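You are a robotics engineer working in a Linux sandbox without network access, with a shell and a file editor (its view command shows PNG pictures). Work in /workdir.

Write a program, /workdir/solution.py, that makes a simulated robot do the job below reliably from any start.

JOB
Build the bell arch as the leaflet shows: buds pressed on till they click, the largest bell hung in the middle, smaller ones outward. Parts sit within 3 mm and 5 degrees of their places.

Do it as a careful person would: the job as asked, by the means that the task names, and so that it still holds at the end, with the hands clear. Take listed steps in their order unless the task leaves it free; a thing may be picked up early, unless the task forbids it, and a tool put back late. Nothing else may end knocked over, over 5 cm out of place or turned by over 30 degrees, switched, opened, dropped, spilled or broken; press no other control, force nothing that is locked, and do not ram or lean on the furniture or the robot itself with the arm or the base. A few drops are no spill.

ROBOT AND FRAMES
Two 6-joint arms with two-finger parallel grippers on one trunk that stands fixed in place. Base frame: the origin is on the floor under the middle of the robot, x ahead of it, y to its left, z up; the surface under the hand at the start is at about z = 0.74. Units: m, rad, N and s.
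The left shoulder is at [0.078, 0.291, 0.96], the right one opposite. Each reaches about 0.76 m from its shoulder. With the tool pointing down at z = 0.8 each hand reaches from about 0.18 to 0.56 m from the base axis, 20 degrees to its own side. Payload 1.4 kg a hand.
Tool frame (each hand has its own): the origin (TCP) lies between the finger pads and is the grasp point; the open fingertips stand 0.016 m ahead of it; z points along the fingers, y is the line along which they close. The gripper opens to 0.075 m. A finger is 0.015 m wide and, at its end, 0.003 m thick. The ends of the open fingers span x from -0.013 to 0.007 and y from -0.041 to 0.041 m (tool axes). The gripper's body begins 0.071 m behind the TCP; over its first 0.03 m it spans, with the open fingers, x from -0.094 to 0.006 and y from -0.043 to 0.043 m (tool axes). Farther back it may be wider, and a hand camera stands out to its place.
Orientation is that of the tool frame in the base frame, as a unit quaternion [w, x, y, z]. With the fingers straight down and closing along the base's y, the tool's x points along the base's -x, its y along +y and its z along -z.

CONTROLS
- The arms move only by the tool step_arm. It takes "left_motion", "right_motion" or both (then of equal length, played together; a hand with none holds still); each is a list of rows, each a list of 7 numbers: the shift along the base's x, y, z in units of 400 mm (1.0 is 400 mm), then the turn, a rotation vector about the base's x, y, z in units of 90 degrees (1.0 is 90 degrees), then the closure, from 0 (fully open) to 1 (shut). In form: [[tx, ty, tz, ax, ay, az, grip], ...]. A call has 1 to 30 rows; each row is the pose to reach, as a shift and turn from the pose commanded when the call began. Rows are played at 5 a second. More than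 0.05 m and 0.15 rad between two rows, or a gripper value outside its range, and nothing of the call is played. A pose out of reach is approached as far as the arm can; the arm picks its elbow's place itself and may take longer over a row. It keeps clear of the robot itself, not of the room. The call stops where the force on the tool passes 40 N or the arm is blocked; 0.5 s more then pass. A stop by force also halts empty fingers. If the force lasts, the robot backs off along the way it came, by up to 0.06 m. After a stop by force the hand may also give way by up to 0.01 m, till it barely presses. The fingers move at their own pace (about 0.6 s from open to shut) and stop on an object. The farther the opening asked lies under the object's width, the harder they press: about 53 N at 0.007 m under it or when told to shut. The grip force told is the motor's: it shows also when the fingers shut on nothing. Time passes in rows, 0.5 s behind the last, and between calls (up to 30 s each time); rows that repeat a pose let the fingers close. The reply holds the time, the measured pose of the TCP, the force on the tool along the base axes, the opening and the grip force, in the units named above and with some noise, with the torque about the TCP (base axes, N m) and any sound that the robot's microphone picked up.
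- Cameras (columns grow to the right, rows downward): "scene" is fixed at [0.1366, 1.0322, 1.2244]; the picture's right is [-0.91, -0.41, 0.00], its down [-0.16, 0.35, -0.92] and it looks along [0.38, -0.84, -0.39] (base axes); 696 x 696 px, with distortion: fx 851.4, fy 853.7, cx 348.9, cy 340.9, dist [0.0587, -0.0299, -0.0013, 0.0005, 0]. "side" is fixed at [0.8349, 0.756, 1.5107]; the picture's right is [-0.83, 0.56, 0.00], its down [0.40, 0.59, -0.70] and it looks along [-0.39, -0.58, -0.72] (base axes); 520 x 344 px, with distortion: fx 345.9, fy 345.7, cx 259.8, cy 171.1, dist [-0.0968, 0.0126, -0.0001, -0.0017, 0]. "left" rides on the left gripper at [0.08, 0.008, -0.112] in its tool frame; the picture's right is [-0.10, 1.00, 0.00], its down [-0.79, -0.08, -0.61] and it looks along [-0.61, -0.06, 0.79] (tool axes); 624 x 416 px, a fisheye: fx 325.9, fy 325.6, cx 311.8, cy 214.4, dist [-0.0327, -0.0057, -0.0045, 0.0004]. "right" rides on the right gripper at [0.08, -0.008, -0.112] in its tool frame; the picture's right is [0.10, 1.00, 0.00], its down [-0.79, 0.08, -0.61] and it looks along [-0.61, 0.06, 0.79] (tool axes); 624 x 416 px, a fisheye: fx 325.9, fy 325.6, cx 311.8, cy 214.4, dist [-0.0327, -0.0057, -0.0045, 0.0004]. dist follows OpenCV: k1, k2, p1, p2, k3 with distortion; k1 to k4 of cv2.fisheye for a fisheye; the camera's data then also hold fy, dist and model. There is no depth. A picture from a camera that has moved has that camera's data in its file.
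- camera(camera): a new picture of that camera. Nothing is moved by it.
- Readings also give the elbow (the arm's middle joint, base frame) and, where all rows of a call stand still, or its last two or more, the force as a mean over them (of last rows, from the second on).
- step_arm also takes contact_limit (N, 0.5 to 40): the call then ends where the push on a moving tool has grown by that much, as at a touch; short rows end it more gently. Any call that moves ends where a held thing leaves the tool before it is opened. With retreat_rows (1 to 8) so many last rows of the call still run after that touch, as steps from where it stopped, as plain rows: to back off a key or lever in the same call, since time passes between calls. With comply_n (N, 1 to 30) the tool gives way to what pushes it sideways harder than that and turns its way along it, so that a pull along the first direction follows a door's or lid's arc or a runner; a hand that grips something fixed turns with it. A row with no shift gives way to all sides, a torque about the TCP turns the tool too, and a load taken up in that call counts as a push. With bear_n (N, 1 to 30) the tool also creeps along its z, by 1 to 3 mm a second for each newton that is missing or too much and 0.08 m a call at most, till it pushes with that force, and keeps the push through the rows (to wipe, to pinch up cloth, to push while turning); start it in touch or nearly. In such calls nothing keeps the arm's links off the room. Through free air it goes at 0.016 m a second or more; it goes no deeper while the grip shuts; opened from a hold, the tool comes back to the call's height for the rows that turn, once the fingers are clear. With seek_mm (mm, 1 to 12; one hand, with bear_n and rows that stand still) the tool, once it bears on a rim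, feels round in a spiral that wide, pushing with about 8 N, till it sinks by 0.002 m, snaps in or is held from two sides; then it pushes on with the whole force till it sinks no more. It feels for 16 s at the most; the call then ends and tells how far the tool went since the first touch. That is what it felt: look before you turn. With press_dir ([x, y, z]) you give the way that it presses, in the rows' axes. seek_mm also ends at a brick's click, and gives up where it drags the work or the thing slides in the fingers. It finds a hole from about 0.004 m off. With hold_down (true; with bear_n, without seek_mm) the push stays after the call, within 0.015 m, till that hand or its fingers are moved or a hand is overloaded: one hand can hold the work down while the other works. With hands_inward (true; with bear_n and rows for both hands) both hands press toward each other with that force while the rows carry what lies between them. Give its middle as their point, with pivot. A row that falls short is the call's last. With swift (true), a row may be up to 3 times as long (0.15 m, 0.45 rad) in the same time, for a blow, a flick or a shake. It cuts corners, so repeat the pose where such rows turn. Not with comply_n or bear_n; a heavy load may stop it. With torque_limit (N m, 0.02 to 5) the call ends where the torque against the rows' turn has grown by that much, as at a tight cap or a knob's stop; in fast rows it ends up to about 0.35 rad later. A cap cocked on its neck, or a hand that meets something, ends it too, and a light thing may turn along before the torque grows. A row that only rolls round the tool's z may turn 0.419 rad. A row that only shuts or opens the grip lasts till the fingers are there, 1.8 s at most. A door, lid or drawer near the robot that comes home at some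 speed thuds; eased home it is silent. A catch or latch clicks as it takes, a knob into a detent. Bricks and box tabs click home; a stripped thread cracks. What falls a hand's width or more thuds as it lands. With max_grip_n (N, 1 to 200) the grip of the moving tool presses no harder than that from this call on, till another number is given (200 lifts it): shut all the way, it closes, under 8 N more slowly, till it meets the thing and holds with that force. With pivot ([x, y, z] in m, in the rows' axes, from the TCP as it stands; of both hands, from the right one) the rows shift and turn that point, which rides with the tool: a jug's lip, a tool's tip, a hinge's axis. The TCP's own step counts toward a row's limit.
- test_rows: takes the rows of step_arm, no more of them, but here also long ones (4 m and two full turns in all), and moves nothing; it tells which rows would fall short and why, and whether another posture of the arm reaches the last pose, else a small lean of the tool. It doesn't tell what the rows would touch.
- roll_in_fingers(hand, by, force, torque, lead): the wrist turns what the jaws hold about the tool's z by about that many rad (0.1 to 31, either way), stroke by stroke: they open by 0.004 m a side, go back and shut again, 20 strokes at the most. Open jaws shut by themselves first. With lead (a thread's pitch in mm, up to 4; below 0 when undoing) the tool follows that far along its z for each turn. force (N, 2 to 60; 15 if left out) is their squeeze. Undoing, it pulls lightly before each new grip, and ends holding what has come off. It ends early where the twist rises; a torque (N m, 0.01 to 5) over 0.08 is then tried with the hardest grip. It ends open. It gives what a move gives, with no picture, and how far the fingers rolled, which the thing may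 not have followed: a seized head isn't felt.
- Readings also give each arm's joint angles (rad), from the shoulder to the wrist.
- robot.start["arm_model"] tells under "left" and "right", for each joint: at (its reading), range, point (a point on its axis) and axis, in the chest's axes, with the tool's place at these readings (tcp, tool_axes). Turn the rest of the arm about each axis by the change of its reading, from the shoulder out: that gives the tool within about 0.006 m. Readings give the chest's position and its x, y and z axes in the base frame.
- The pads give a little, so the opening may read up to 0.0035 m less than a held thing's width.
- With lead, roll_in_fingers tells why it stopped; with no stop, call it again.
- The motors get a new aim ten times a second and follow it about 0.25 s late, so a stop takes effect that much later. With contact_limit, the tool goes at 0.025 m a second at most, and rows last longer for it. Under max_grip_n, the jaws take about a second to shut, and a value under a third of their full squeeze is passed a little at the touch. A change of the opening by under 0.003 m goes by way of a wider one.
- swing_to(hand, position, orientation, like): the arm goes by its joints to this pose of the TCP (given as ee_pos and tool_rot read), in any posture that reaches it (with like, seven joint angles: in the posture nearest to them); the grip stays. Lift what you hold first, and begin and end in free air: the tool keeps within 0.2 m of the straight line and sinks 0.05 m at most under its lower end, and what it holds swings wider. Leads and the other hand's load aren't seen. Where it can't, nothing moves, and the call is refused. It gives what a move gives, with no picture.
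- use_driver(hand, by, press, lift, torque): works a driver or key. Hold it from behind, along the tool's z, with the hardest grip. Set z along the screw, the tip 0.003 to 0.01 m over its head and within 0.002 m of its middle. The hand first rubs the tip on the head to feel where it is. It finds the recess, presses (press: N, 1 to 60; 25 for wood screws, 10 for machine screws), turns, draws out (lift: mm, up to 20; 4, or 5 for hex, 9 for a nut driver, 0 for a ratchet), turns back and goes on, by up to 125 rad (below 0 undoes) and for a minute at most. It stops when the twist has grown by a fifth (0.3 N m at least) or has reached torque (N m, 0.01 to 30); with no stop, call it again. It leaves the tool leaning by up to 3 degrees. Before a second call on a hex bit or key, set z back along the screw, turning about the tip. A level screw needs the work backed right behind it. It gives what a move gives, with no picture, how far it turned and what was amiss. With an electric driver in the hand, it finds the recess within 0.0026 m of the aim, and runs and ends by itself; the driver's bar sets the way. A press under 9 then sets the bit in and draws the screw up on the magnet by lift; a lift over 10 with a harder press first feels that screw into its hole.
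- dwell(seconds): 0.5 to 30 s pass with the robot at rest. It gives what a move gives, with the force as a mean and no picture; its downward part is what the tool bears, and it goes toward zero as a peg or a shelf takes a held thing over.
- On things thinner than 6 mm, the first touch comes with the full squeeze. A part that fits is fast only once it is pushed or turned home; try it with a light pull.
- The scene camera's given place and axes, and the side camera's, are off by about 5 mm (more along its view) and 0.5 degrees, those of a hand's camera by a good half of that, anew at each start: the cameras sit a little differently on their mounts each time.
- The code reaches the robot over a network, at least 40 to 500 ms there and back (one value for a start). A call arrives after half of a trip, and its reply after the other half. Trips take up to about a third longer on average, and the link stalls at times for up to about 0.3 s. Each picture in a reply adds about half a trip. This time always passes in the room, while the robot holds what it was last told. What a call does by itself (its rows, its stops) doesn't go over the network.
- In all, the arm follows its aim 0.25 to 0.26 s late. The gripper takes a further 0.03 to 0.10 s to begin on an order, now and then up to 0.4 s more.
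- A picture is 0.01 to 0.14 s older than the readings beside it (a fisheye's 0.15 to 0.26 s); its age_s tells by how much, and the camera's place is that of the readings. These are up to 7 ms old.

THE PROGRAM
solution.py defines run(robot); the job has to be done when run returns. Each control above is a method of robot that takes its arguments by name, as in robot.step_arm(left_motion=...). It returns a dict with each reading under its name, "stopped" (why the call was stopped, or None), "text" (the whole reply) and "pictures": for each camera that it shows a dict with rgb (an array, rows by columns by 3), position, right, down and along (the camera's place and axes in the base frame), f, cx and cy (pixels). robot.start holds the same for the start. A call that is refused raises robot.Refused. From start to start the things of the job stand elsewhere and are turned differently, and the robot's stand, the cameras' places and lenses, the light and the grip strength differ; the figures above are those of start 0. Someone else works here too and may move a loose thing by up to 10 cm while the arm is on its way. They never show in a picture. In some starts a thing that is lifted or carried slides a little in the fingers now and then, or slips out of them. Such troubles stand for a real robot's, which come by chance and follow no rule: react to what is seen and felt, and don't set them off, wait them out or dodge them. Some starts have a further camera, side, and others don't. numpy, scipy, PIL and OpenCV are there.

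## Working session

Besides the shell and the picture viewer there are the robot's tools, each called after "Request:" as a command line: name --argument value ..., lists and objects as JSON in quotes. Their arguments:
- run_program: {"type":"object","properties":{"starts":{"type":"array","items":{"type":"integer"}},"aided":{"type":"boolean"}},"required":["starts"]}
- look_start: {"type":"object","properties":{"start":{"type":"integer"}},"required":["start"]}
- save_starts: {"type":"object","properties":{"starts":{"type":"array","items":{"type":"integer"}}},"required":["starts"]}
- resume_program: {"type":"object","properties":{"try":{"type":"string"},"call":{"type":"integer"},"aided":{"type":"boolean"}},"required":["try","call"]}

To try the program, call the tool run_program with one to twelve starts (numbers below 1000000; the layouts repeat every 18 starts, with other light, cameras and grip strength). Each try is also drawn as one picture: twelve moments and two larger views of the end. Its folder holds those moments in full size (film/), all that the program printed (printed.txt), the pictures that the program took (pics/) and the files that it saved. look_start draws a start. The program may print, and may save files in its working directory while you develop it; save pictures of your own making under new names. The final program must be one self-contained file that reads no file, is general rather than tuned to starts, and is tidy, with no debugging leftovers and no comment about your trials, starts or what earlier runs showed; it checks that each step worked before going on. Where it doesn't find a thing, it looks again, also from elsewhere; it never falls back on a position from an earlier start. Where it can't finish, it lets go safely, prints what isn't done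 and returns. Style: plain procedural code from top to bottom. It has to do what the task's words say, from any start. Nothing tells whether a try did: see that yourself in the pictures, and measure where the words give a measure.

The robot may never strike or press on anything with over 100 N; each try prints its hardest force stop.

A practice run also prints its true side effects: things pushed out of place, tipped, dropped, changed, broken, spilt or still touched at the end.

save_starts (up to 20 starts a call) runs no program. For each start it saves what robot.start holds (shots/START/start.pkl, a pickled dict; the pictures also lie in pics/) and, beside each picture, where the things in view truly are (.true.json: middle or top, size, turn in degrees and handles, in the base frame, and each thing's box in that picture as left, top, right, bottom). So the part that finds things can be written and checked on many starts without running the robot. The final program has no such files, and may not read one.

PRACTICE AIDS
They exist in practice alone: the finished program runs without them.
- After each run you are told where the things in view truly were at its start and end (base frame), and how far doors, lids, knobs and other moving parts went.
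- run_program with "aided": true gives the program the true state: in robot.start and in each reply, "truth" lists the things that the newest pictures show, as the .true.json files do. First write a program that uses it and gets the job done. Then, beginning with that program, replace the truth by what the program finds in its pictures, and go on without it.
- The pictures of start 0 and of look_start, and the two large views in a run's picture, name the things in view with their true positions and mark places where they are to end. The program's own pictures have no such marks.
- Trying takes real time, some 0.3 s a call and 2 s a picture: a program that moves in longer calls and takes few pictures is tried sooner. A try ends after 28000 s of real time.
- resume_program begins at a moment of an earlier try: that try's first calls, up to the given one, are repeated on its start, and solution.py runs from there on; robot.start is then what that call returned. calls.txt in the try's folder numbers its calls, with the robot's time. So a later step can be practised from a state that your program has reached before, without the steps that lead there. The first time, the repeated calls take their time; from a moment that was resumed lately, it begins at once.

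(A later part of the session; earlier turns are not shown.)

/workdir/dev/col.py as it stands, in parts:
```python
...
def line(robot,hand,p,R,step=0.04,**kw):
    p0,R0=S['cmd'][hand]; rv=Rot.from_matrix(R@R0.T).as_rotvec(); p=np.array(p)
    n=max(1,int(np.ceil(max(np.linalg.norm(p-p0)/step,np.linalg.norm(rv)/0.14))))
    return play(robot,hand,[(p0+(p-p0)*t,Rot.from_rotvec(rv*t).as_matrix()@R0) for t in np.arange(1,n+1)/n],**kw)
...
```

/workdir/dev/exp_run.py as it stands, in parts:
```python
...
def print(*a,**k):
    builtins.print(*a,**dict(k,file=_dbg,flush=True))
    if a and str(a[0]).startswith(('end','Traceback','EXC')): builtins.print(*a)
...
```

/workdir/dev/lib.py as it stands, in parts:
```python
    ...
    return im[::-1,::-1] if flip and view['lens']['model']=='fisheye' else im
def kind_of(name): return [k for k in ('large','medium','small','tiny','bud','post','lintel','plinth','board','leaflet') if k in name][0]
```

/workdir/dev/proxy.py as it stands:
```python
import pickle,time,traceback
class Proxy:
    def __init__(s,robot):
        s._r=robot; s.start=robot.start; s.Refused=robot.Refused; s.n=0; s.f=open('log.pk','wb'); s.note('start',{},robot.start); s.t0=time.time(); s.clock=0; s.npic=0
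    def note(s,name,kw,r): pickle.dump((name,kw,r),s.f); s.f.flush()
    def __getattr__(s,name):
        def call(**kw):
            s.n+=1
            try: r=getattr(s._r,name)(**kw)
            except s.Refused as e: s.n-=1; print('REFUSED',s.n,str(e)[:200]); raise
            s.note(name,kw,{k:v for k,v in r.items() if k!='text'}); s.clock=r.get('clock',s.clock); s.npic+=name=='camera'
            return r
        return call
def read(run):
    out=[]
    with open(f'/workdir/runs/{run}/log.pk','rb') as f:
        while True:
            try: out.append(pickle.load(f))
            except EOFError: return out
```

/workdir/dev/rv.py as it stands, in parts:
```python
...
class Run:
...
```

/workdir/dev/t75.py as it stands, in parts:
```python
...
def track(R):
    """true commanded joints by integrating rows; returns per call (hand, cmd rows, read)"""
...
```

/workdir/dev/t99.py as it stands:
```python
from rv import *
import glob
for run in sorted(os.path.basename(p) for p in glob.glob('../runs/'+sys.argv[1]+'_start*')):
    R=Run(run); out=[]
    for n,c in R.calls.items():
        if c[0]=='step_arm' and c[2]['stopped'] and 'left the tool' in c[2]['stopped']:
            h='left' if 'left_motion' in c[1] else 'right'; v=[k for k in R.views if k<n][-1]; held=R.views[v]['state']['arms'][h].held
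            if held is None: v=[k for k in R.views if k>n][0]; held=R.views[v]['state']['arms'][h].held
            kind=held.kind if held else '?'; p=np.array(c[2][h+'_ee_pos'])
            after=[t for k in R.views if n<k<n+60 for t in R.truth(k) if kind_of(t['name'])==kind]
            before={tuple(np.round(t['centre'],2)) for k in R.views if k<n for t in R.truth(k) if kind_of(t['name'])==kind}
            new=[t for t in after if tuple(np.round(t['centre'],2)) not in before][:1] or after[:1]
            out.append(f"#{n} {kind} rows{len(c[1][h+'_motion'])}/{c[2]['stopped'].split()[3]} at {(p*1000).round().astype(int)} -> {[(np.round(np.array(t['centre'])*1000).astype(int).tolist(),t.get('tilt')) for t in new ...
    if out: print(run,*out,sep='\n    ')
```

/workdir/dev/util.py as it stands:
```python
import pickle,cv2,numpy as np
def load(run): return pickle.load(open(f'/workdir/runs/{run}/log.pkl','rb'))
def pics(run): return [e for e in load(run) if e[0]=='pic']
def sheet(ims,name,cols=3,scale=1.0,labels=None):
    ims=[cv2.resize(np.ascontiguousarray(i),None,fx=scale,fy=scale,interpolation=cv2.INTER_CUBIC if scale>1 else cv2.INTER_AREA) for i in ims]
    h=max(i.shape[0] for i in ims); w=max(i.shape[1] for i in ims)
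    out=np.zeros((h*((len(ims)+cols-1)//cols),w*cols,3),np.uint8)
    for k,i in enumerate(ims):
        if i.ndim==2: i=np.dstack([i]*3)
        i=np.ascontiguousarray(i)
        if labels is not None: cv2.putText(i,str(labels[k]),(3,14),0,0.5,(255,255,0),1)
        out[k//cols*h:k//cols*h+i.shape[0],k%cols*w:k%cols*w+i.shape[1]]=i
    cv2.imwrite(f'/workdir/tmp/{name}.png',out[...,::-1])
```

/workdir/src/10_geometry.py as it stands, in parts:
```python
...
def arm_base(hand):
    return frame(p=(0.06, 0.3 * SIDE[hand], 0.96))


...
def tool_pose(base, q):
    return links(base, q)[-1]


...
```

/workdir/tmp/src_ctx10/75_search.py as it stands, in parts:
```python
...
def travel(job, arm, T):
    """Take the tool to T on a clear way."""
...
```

```bash
cd /workdir/dev && sed -i "s/'board','leaflet') if k in name\]\[0\]/'board','leaflet','') if k in name][0]/" lib.py && python t99.py '01[56]'; grep -v "take\|home\|down\|check\|glide\|press" ../runs/016_start70/dbg.txt | sed -n 4,26p | cut -c1-110;  grep -v "take\|home\|down\|check\|glide\|press" ../runs/016_start74/dbg.txt | sed -n 3,60p | cut -c1-100 | grep -v hang
```

```text
015_start41
    #342 medium rows6/6 at [346 390 842] -> [([349, 393, 786], 0)]
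    #485 small rows18/11 at [604 411 857] -> [([617, 400, 783], 0)]
015_start42
    #303 large rows30/9 at [449 534 925] -> [([480, 603, 752], 107)]
015_start50
    #585 small rows3/3 at [503  82 945] -> [([666, 142, 748], 106)]
016_start56
    #574 tiny rows30/28 at [ 593  136 1180] -> [([560, 267, 747], 104)]
016_start58
    #262 large rows16/9 at [362 222 938] -> [([167, 419, 770], 2)]
016_start62
    #310 lintel rows2/1 at [394 194 881] -> [([371, 206, 825], 0)]
016_start66
    #351 bud rows2/2 at [ 526 -177  834] -> [([507, -126, 768], 93)]
016_start71
    #94 lintel rows28/1 at [247 194 851] -> [([228, 194, 831], 1)]
    #131 lintel rows6/6 at [333 194 850] -> [([405, 191, 823], 90)]
#52 t128 r380 post goal 1 left pin 10 p0.0 m0.1 from [301. 143. 839.]
  lower 0 0 True [2.8 1.2 6.2] [-3.  -1.7 -0.6] []
#80 t168 r452 post rest left belly 100 p0.0 m1.3 from [374. 773. 754.]
#102 t214 r508 post goal -1 right belly -58 p0.0 m0.7 from [280. -82. 777.]
  lower 0 0 True [2.8 2.3 9.5] [-6.4 -0.9  3. ] []
#137 t278 r596 lintel rest left crest 0 p0.0 m0.5 from [258. 247. 784.]
#156 t313 r648 lintel goal 0 left hooks 35 p0.0 m0.3 from [386. 248. 811.]
#164 t326 r670 lintel rest left crest 0 p0.0 m0.6 from [387. 247. 810.]
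  failed 0.0078 []
#184 t356 r714 lintel rest left crest 0 p0.0 m0.7 from [386. 248. 812.]
  failed 0.0078 []
#202 t380 r756 lintel rest left crest -15 p0.0 m0.7 from [384. 248. 812.]
  failed 0.0078 []
#223 t408 r803 lintel rest left crest 15 p0.0 m0.8 from [382. 246. 811.]
  failed 0.0078 []
#242 t435 r846 lintel rest left crest -15 p0.0 m0.9 from [381. 248. 811.]
  failed 0.0078 []
#263 t468 r894 lintel rest left crest 0 p0.0 m1.0 from [379. 245. 811.]
  failed 0.0078 []
#282 t498 r942 lintel goal 0 left hooks 35 p0.0 m1.0 from [378. 249. 811.]
  lower 0 0 True [ 0.5  0.1 14.3] [-0.9 -0.4 -1.4] []
#318 t552 r1032 bud goal -1 right base 30 p0.0 m0.2 from [359. -36. 774.]
#321 t560 r1040 bud goal -1 right base 30 p0.0 m0.2 from [358. -36. 775.]
  lower 0 0 False [-17.2  -4.4   0.2] [-4.3 -0.1  8.5] []
  lower -1 0 True [-0.1 -0.2  7.1] [-0.3 -0.7  0.9] []
#73 t141 r288 post goal 1 right belly 58 p0.0 m0.4 from [ 433. -178.  839.]
  lower 0 0 False [-6.6 -5.8  1.2] [-5.  -3.8  4.6] []
  lower -1 0 False [-4.4 -4.6  0.4] [-2.3 -2.8  6.1] []
  lower 1 0 False [-4.7 -5.2 -0.6] [-1.4 -1.9  5.2] []
  lower 0 0 False [-5.8 -2.4 -0.8] [-5.7 -3.6  5.8] []
  lower 0 1 False [-4.8 -3.1 -0.2] [-2.5 -1.   5.4] []
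  lower 0 -1 False [-5.7 -5.6 -0.8] [-2.6 -2.7  6.1] []
  lower -2 0 False [-7.3 -4.2 -0.3] [-2.8 -3.6  6.9] []
  lower 2 0 False [-6.  -4.8 -0.3] [-5.1 -3.5  5.6] []
  lower 1 1 False [-4.3 -4.   0.8] [-0.8 -2.6  6.4] []
  lower -1 -1 False [-5.2 -4.7  0.6] [-1.7 -2.8  6. ] []
  lower 1 -1 False [-5.5 -3.1 -0.3] [-4.4 -2.3  7. ] []
  lower -1 1 False [-6.9 -3.4  0.6] [-3.2 -3.1  5.6] []
  failed 0.0252 []
#219 t382 r689 post goal 1 right pin 27 p0.0 m0.4 from [ 434. -176.  846.]
  failed 0.0086 []
#246 t433 r760 post goal 1 right belly 58 p0.0 m0.5 from [ 431. -176.  840.]
  lower 0 0 False [-9.4 -4.8 -0.9] [-5.1 -2.3  5.7] []
  lower -1 0 False [-7.8 -3.1  0.6] [-3. -2.  6.] []
  lower 1 0 False [-6.  -4.7 -0.1] [-3.1 -3.4  6.6] []
  lower 0 0 False [-9.1 -4.9  0.2] [-4.7 -2.3  5.2] []
  lower 0 1 False [-4.1 -1.1  0.4] [-3.3 -3.   8. ] []
  lower 0 -1 False [-6.8 -5.  -0.5] [-2.1 -2.9  6.7] []
  lower -2 0 False [-4.9 -5.   0.3] [-3.5 -2.4  6.1] []
  lower 2 0 False [-2.3 -2.5  0.7] [-3.2 -3.8  5.9] []
  lower 1 1 False [-2.8 -0.5  0.3] [-3.7 -1.8  7.1] []
  lower -1 -1 False [-2.9 -4.5  1.2] [-3.2 -3.1  6.1] []
  lower 1 -1 False [-5.7 -3.  -0.6] [-1.7 -1.6  5.8] []
  lower -1 1 False [-5.2 -4.7  1. ] [-4.3 -3.2  5.3] []
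  failed 0.0252 []
#401 t685 r1196 post goal 1 right belly 58 p0.0 m0.5 from [ 430. -178.  847.]
  lower 0 0 False [-0.3 -3.4  1.7] [-4.1 -3.8  6.1] []
  lower -1 0 True [0.8 1.6 4. ] [-1.9  0.7  2.1] []
#442 t750 r1306 lintel rest left crest 0 p0.0 m0.4 from [308. 209. 784.]
#462 t796 r1376 lintel goal 0 left hooks 16 p0.0 m0.2 from [292. 241. 777.]
  lower 0 0 True [ 1.5  0.9 15.1] [-5.1  1.9 -2.1] []
#493 t850 r1467 bud goal 1 left base 30 p0.0 m0.2 from [425. 550. 772.]
  lower 0 0 False [1.3 2.4 3.6] [-4.6  2.4  2.3] []
  lower -1 0 True [0.2 3.2 4.3] [-6.9  3.8  1. ] []
  lower 1 0 True [ 0.  -0.7 10.2] [-6.6  2.3 -3.7] []
#556 t954 r1662 bud rest right side 121 p0.0 m1.3 from [564. -91. 750.]
#577 t1008 r1738 bud rest left side 65 p18.0 m0.9 from [293. 240. 770.]
#601 t1061 r1820 bud goal -1 left base 30 p0.0 m0.2 from [423. 486. 779.]
  lower 0 0 True [1.9 0.8 8.4] [-1.2  1.2 -0.2] []
#640 t1123 r1938 large rest left skirt 121 p0.0 m1.4 from [455. 691. 754.]
#660 t1177 r2012 large rest left skirt 79 p30.0 m0.9 from [375. 420. 777.]
#679 t1221 r2096 large rest left skirt 93 p0.0 m1.4 from [373. 418. 773.]
#696 t1259 r2160 large rest left skirt 114 p0.0 m1.4 from [373. 419. 776.]
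#698 t1277 r2185 large rest left skirt 79 p30.0 m1.2 from [368. 410. 773.]
#717 t1317 r2248 large rest left skirt 114 p0.0 m1.4 from [365. 409. 775.]
#739 t1363 r2310 large rest left skirt 72 p22.5 m1.1 from [296. 358. 777.]
#758 t1406 r2365 large goal 0 left ring 20 p0.0 m0.2 from [294. 365. 779.]
#785 t1456 r2443 medium goal -1 left ring 20 p0.0 m0.4 from [346. 563. 772.]
  LOSE #788-792 medium [346. 563. 772.] [373. 499. 772.]
#792 t1472 r2459 medium goal -1 left ring 20 p0.0 m0.4 from [373. 499. 772.]
```

```bash
cd /workdir/dev
cat > t100.py <<'EOF'
from t75 import *
import glob
im=np.full((2*390,2*700,3),255,np.uint8); allp=[]
for run in sorted(os.path.basename(p) for p in glob.glob('../runs/'+sys.argv[1]+'_start*')):
    R=Run(run); o=track(R)
    for n,(h,c0,c,r0,r,w) in o.items():
        rep=R.calls[n][2]
        if len(c)>9 and (rep[h+'_gripper_force']>8 and rep[h+'_gripper_width']>0.004 or (run,n) in(('016_start58',262),)) and not np.isnan(c).any():
            p=tool_pose(arm_base(h),np.vstack([c0,c]))[:,:3,3]; allp.append(np.c_[p[1:],np.linalg.norm(np.diff(p,axis=0),axis=1)])
            col=(255,0,0) if run=='016_start58' and n in(261,262) else (0,0,0)
            cv2.polylines(im,[np.c_[(.85-p[:,1])*600,(.85-p[:,0])*600].astype(np.int32)],False,col,1+2*(col[0]>0))
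            cv2.polylines(im,[np.c_[800+p[:,0]*700,(1.35-p[:,2])*700].astype(np.int32)],False,col,1+2*(col[0]>0))
cv2.line(im,(0,int((.85-.162)*600)),(800,int((.85-.162)*600)),(0,0,255)); cv2.line(im,(800,int(.59*700)),(1400,int(.59*700)),(0,0,255))
P=np.vstack(allp); L=P[:,3].sum(); print('len',L,'x<.22',P[P[:,0]<.22,3].sum()/L,'x<.26',P[P[:,0]<.26,3].sum()/L,'z>1.0',P[P[:,2]>1,3].sum()/L,'z>1.1',P[P[:,2]>1.1,3].sum()/L,'x>.6',P[P[:,0]>.6,3].sum()/L)
sheet([im[:480]],'a',1,1)
EOF
python t100.py 016
```

```text
len 100.40300949032036 x<.22 0.012964755108331266 x<.26 0.03410982583615494 z>1.0 0.44048681412429475 z>1.1 0.13309403229048292 x>.6 0.02044076720391423
```

View /workdir/tmp/a.png

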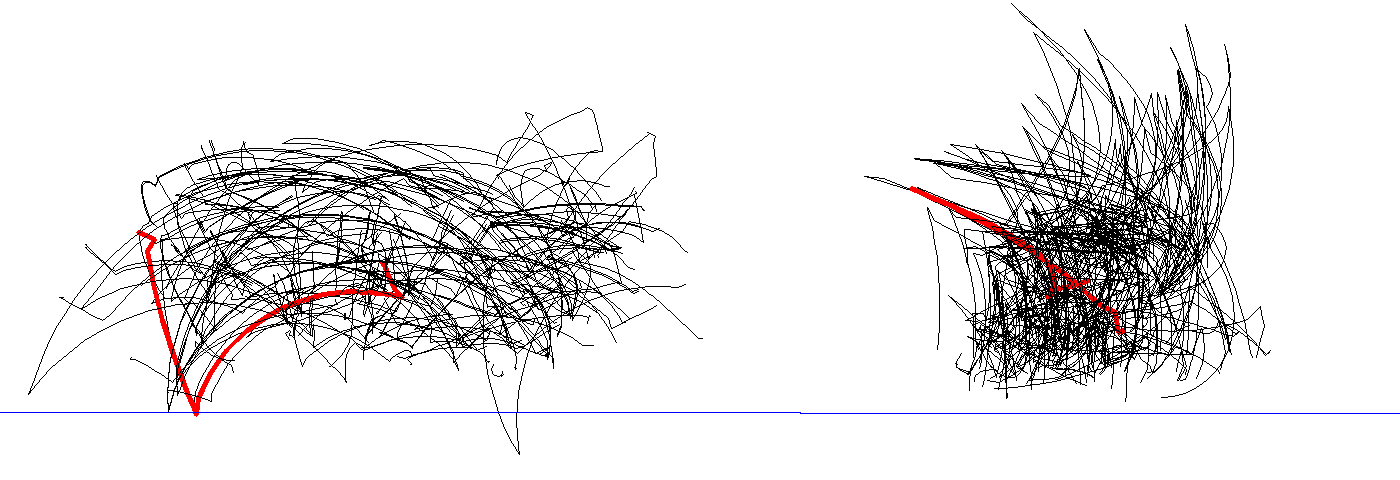

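```bash
cd /workdir; wc -l src/*.py; cat build.sh; cat dev/exp_run.py
```

```text
[ctx5 13:20] skills/main rewritten (confirm, is_down, find_arch, set_upright/nudge_crest). run 009 = first run of these, aided
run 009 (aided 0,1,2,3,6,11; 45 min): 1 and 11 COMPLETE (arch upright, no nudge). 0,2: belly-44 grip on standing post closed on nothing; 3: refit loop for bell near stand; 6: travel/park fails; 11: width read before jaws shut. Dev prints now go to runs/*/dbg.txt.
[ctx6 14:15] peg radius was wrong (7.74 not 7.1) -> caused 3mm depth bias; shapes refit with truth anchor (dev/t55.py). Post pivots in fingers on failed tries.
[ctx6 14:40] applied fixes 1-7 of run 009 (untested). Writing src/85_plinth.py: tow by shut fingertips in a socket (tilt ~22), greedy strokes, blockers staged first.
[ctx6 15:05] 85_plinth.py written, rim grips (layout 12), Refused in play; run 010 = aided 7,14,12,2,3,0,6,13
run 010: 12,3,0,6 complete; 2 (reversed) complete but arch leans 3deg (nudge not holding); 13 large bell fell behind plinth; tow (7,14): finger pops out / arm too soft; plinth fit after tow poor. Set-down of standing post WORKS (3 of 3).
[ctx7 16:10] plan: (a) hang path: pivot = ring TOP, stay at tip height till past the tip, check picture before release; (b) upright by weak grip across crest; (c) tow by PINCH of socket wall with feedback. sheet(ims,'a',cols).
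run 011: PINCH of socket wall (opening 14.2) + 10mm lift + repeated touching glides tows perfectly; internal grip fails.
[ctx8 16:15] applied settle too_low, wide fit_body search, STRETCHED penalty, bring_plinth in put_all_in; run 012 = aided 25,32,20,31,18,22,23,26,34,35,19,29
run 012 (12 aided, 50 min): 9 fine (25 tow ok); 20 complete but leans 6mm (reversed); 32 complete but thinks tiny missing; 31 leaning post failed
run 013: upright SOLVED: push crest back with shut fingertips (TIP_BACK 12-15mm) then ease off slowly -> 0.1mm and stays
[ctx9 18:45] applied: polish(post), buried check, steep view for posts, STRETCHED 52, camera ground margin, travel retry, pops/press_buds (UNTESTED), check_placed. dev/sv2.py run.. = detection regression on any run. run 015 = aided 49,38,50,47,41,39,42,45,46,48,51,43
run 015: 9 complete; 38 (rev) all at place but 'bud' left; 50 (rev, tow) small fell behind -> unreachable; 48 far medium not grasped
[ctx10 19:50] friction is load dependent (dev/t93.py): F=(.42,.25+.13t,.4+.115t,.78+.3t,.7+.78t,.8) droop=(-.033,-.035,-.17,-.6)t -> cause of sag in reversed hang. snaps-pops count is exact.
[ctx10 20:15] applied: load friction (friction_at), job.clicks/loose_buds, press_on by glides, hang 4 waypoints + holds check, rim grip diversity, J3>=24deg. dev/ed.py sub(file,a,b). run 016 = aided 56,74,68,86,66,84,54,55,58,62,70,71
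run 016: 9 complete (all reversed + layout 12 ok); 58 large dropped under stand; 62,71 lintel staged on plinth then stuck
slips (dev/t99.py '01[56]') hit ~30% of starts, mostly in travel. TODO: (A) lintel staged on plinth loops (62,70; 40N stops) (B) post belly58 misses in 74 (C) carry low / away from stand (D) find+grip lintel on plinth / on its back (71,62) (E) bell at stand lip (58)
   152 src/10_geometry.py
    23 src/15_sizes.py
   179 src/20_shapes.py
   127 src/30_paths.py
   215 src/40_fit.py
   199 src/50_arm.py
   100 src/60_look.py
   266 src/65_find.py
   285 src/70_plan.py
    97 src/75_search.py
   452 src/80_skills.py
   141 src/85_plinth.py
    81 src/90_main.py
  2317 total
#!/bin/bash
cd /workdir; cat src/*.py $@ > solution.py; python -c "import ast;ast.parse(open('solution.py').read())" && wc -l solution.py


# dev harness: logs, state dumps, resume
import sys,copy,pickle,os,time,traceback; sys.path.insert(0,'/workdir/dev')
from proxy import Proxy
import builtins; _dbg=open('dbg.txt','w')
def print(*a,**k):
    builtins.print(*a,**dict(k,file=_dbg,flush=True))
    if a and str(a[0]).startswith(('end','Traceback','EXC')): builtins.print(*a)
np.set_printoptions(precision=1,suppress=True,linewidth=200)
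CFG=dict(resume=None,stop=None); exec(open('/workdir/dev/cfg.py').read(),CFG)
_do_move,_prepare,_take_view,_run=do_move,prepare,take_view,run
def _state(job): return copy.deepcopy({k:v for k,v in vars(job).items() if k not in('robot','shapes','grips')})
def do_move(job,move):
    pickle.dump(_state(job),open(f'state{job.robot.n}.pkl','wb')); g=move.grip
    print(f"#{job.robot.n} t{job.robot.clock:.0f} r{time.time()-job.robot.t0:.0f} {move.thing.kind} {'goal %d'%move.spot.slot if move.spot.goal else 'rest'} {move.hand} {g.name} {g.tilt} p{move.pitch} m{move.risk:.1f} from",(middle_of(move.thing)*1000).round(),flush=True)
    if CFG['stop']==move.thing.kind or job.robot.n>1150: raise RuntimeError('stop')
    return _do_move(job,move)
_tow,_lose,_set_upright=tow,lose,set_upright
def tow(job,slot,by):
    pickle.dump(_state(job),open(f'state{job.robot.n}.pkl','wb')); P=things_of(job,'plinth')[0].T
    print(f"#{job.robot.n} t{job.robot.clock:.0f} tow",slot,by*1000,'from',(P[:3,3]*1000).round(),round(yaw_of(P)/DEG),round(np.arccos(P[2,2])/DEG,1)); return _tow(job,slot,by)
def lose(job,thing):
    n=job.robot.n; r=_lose(job,thing); print(f'  LOSE #{n}-{job.robot.n}',thing.kind,(middle_of(thing)*1000).round(),r and (middle_of(things_of(job,thing.kind)[-1])*1000).round()); return r
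def set_upright(job):
    pickle.dump(_state(job),open(f'state{job.robot.n}.pkl','wb')); print(f'#{job.robot.n} upright'); return _set_upright(job)
def take_view(job,arm):
    job.robot.note('view',{'hand':arm.hand,'by':[f.name for f in traceback.extract_stack()[-4:-1]],'n':job.robot.n+1},_state(job))
    return _take_view(job,arm)
def prepare(robot):
    if not CFG['resume']:
        job=_prepare(robot); print('found',[(t.kind[:3],round(t.match*100)) for t in job.things],'missing',missing(job)); return job
    run_,n=CFG['resume']; robot.n=n
    return SimpleNamespace(robot=robot,shapes=make_shapes(),grips=usable_grips(make_shapes()),**pickle.load(open(f'/workdir/runs/{run_}/state{n}.pkl','rb')))
_left_to_do=left_to_do; _LEFT=[None]
def left_to_do(job):
    _LEFT[0]=_left_to_do(job); return _LEFT[0]
def run(robot):
    robot=Proxy(robot)
    try: _run(robot)
    except Exception: print('EXC',traceback.format_exc()[-600:])
    print('end',robot.n,robot.clock,round(time.time()-robot.t0),'left',_LEFT[0])
```

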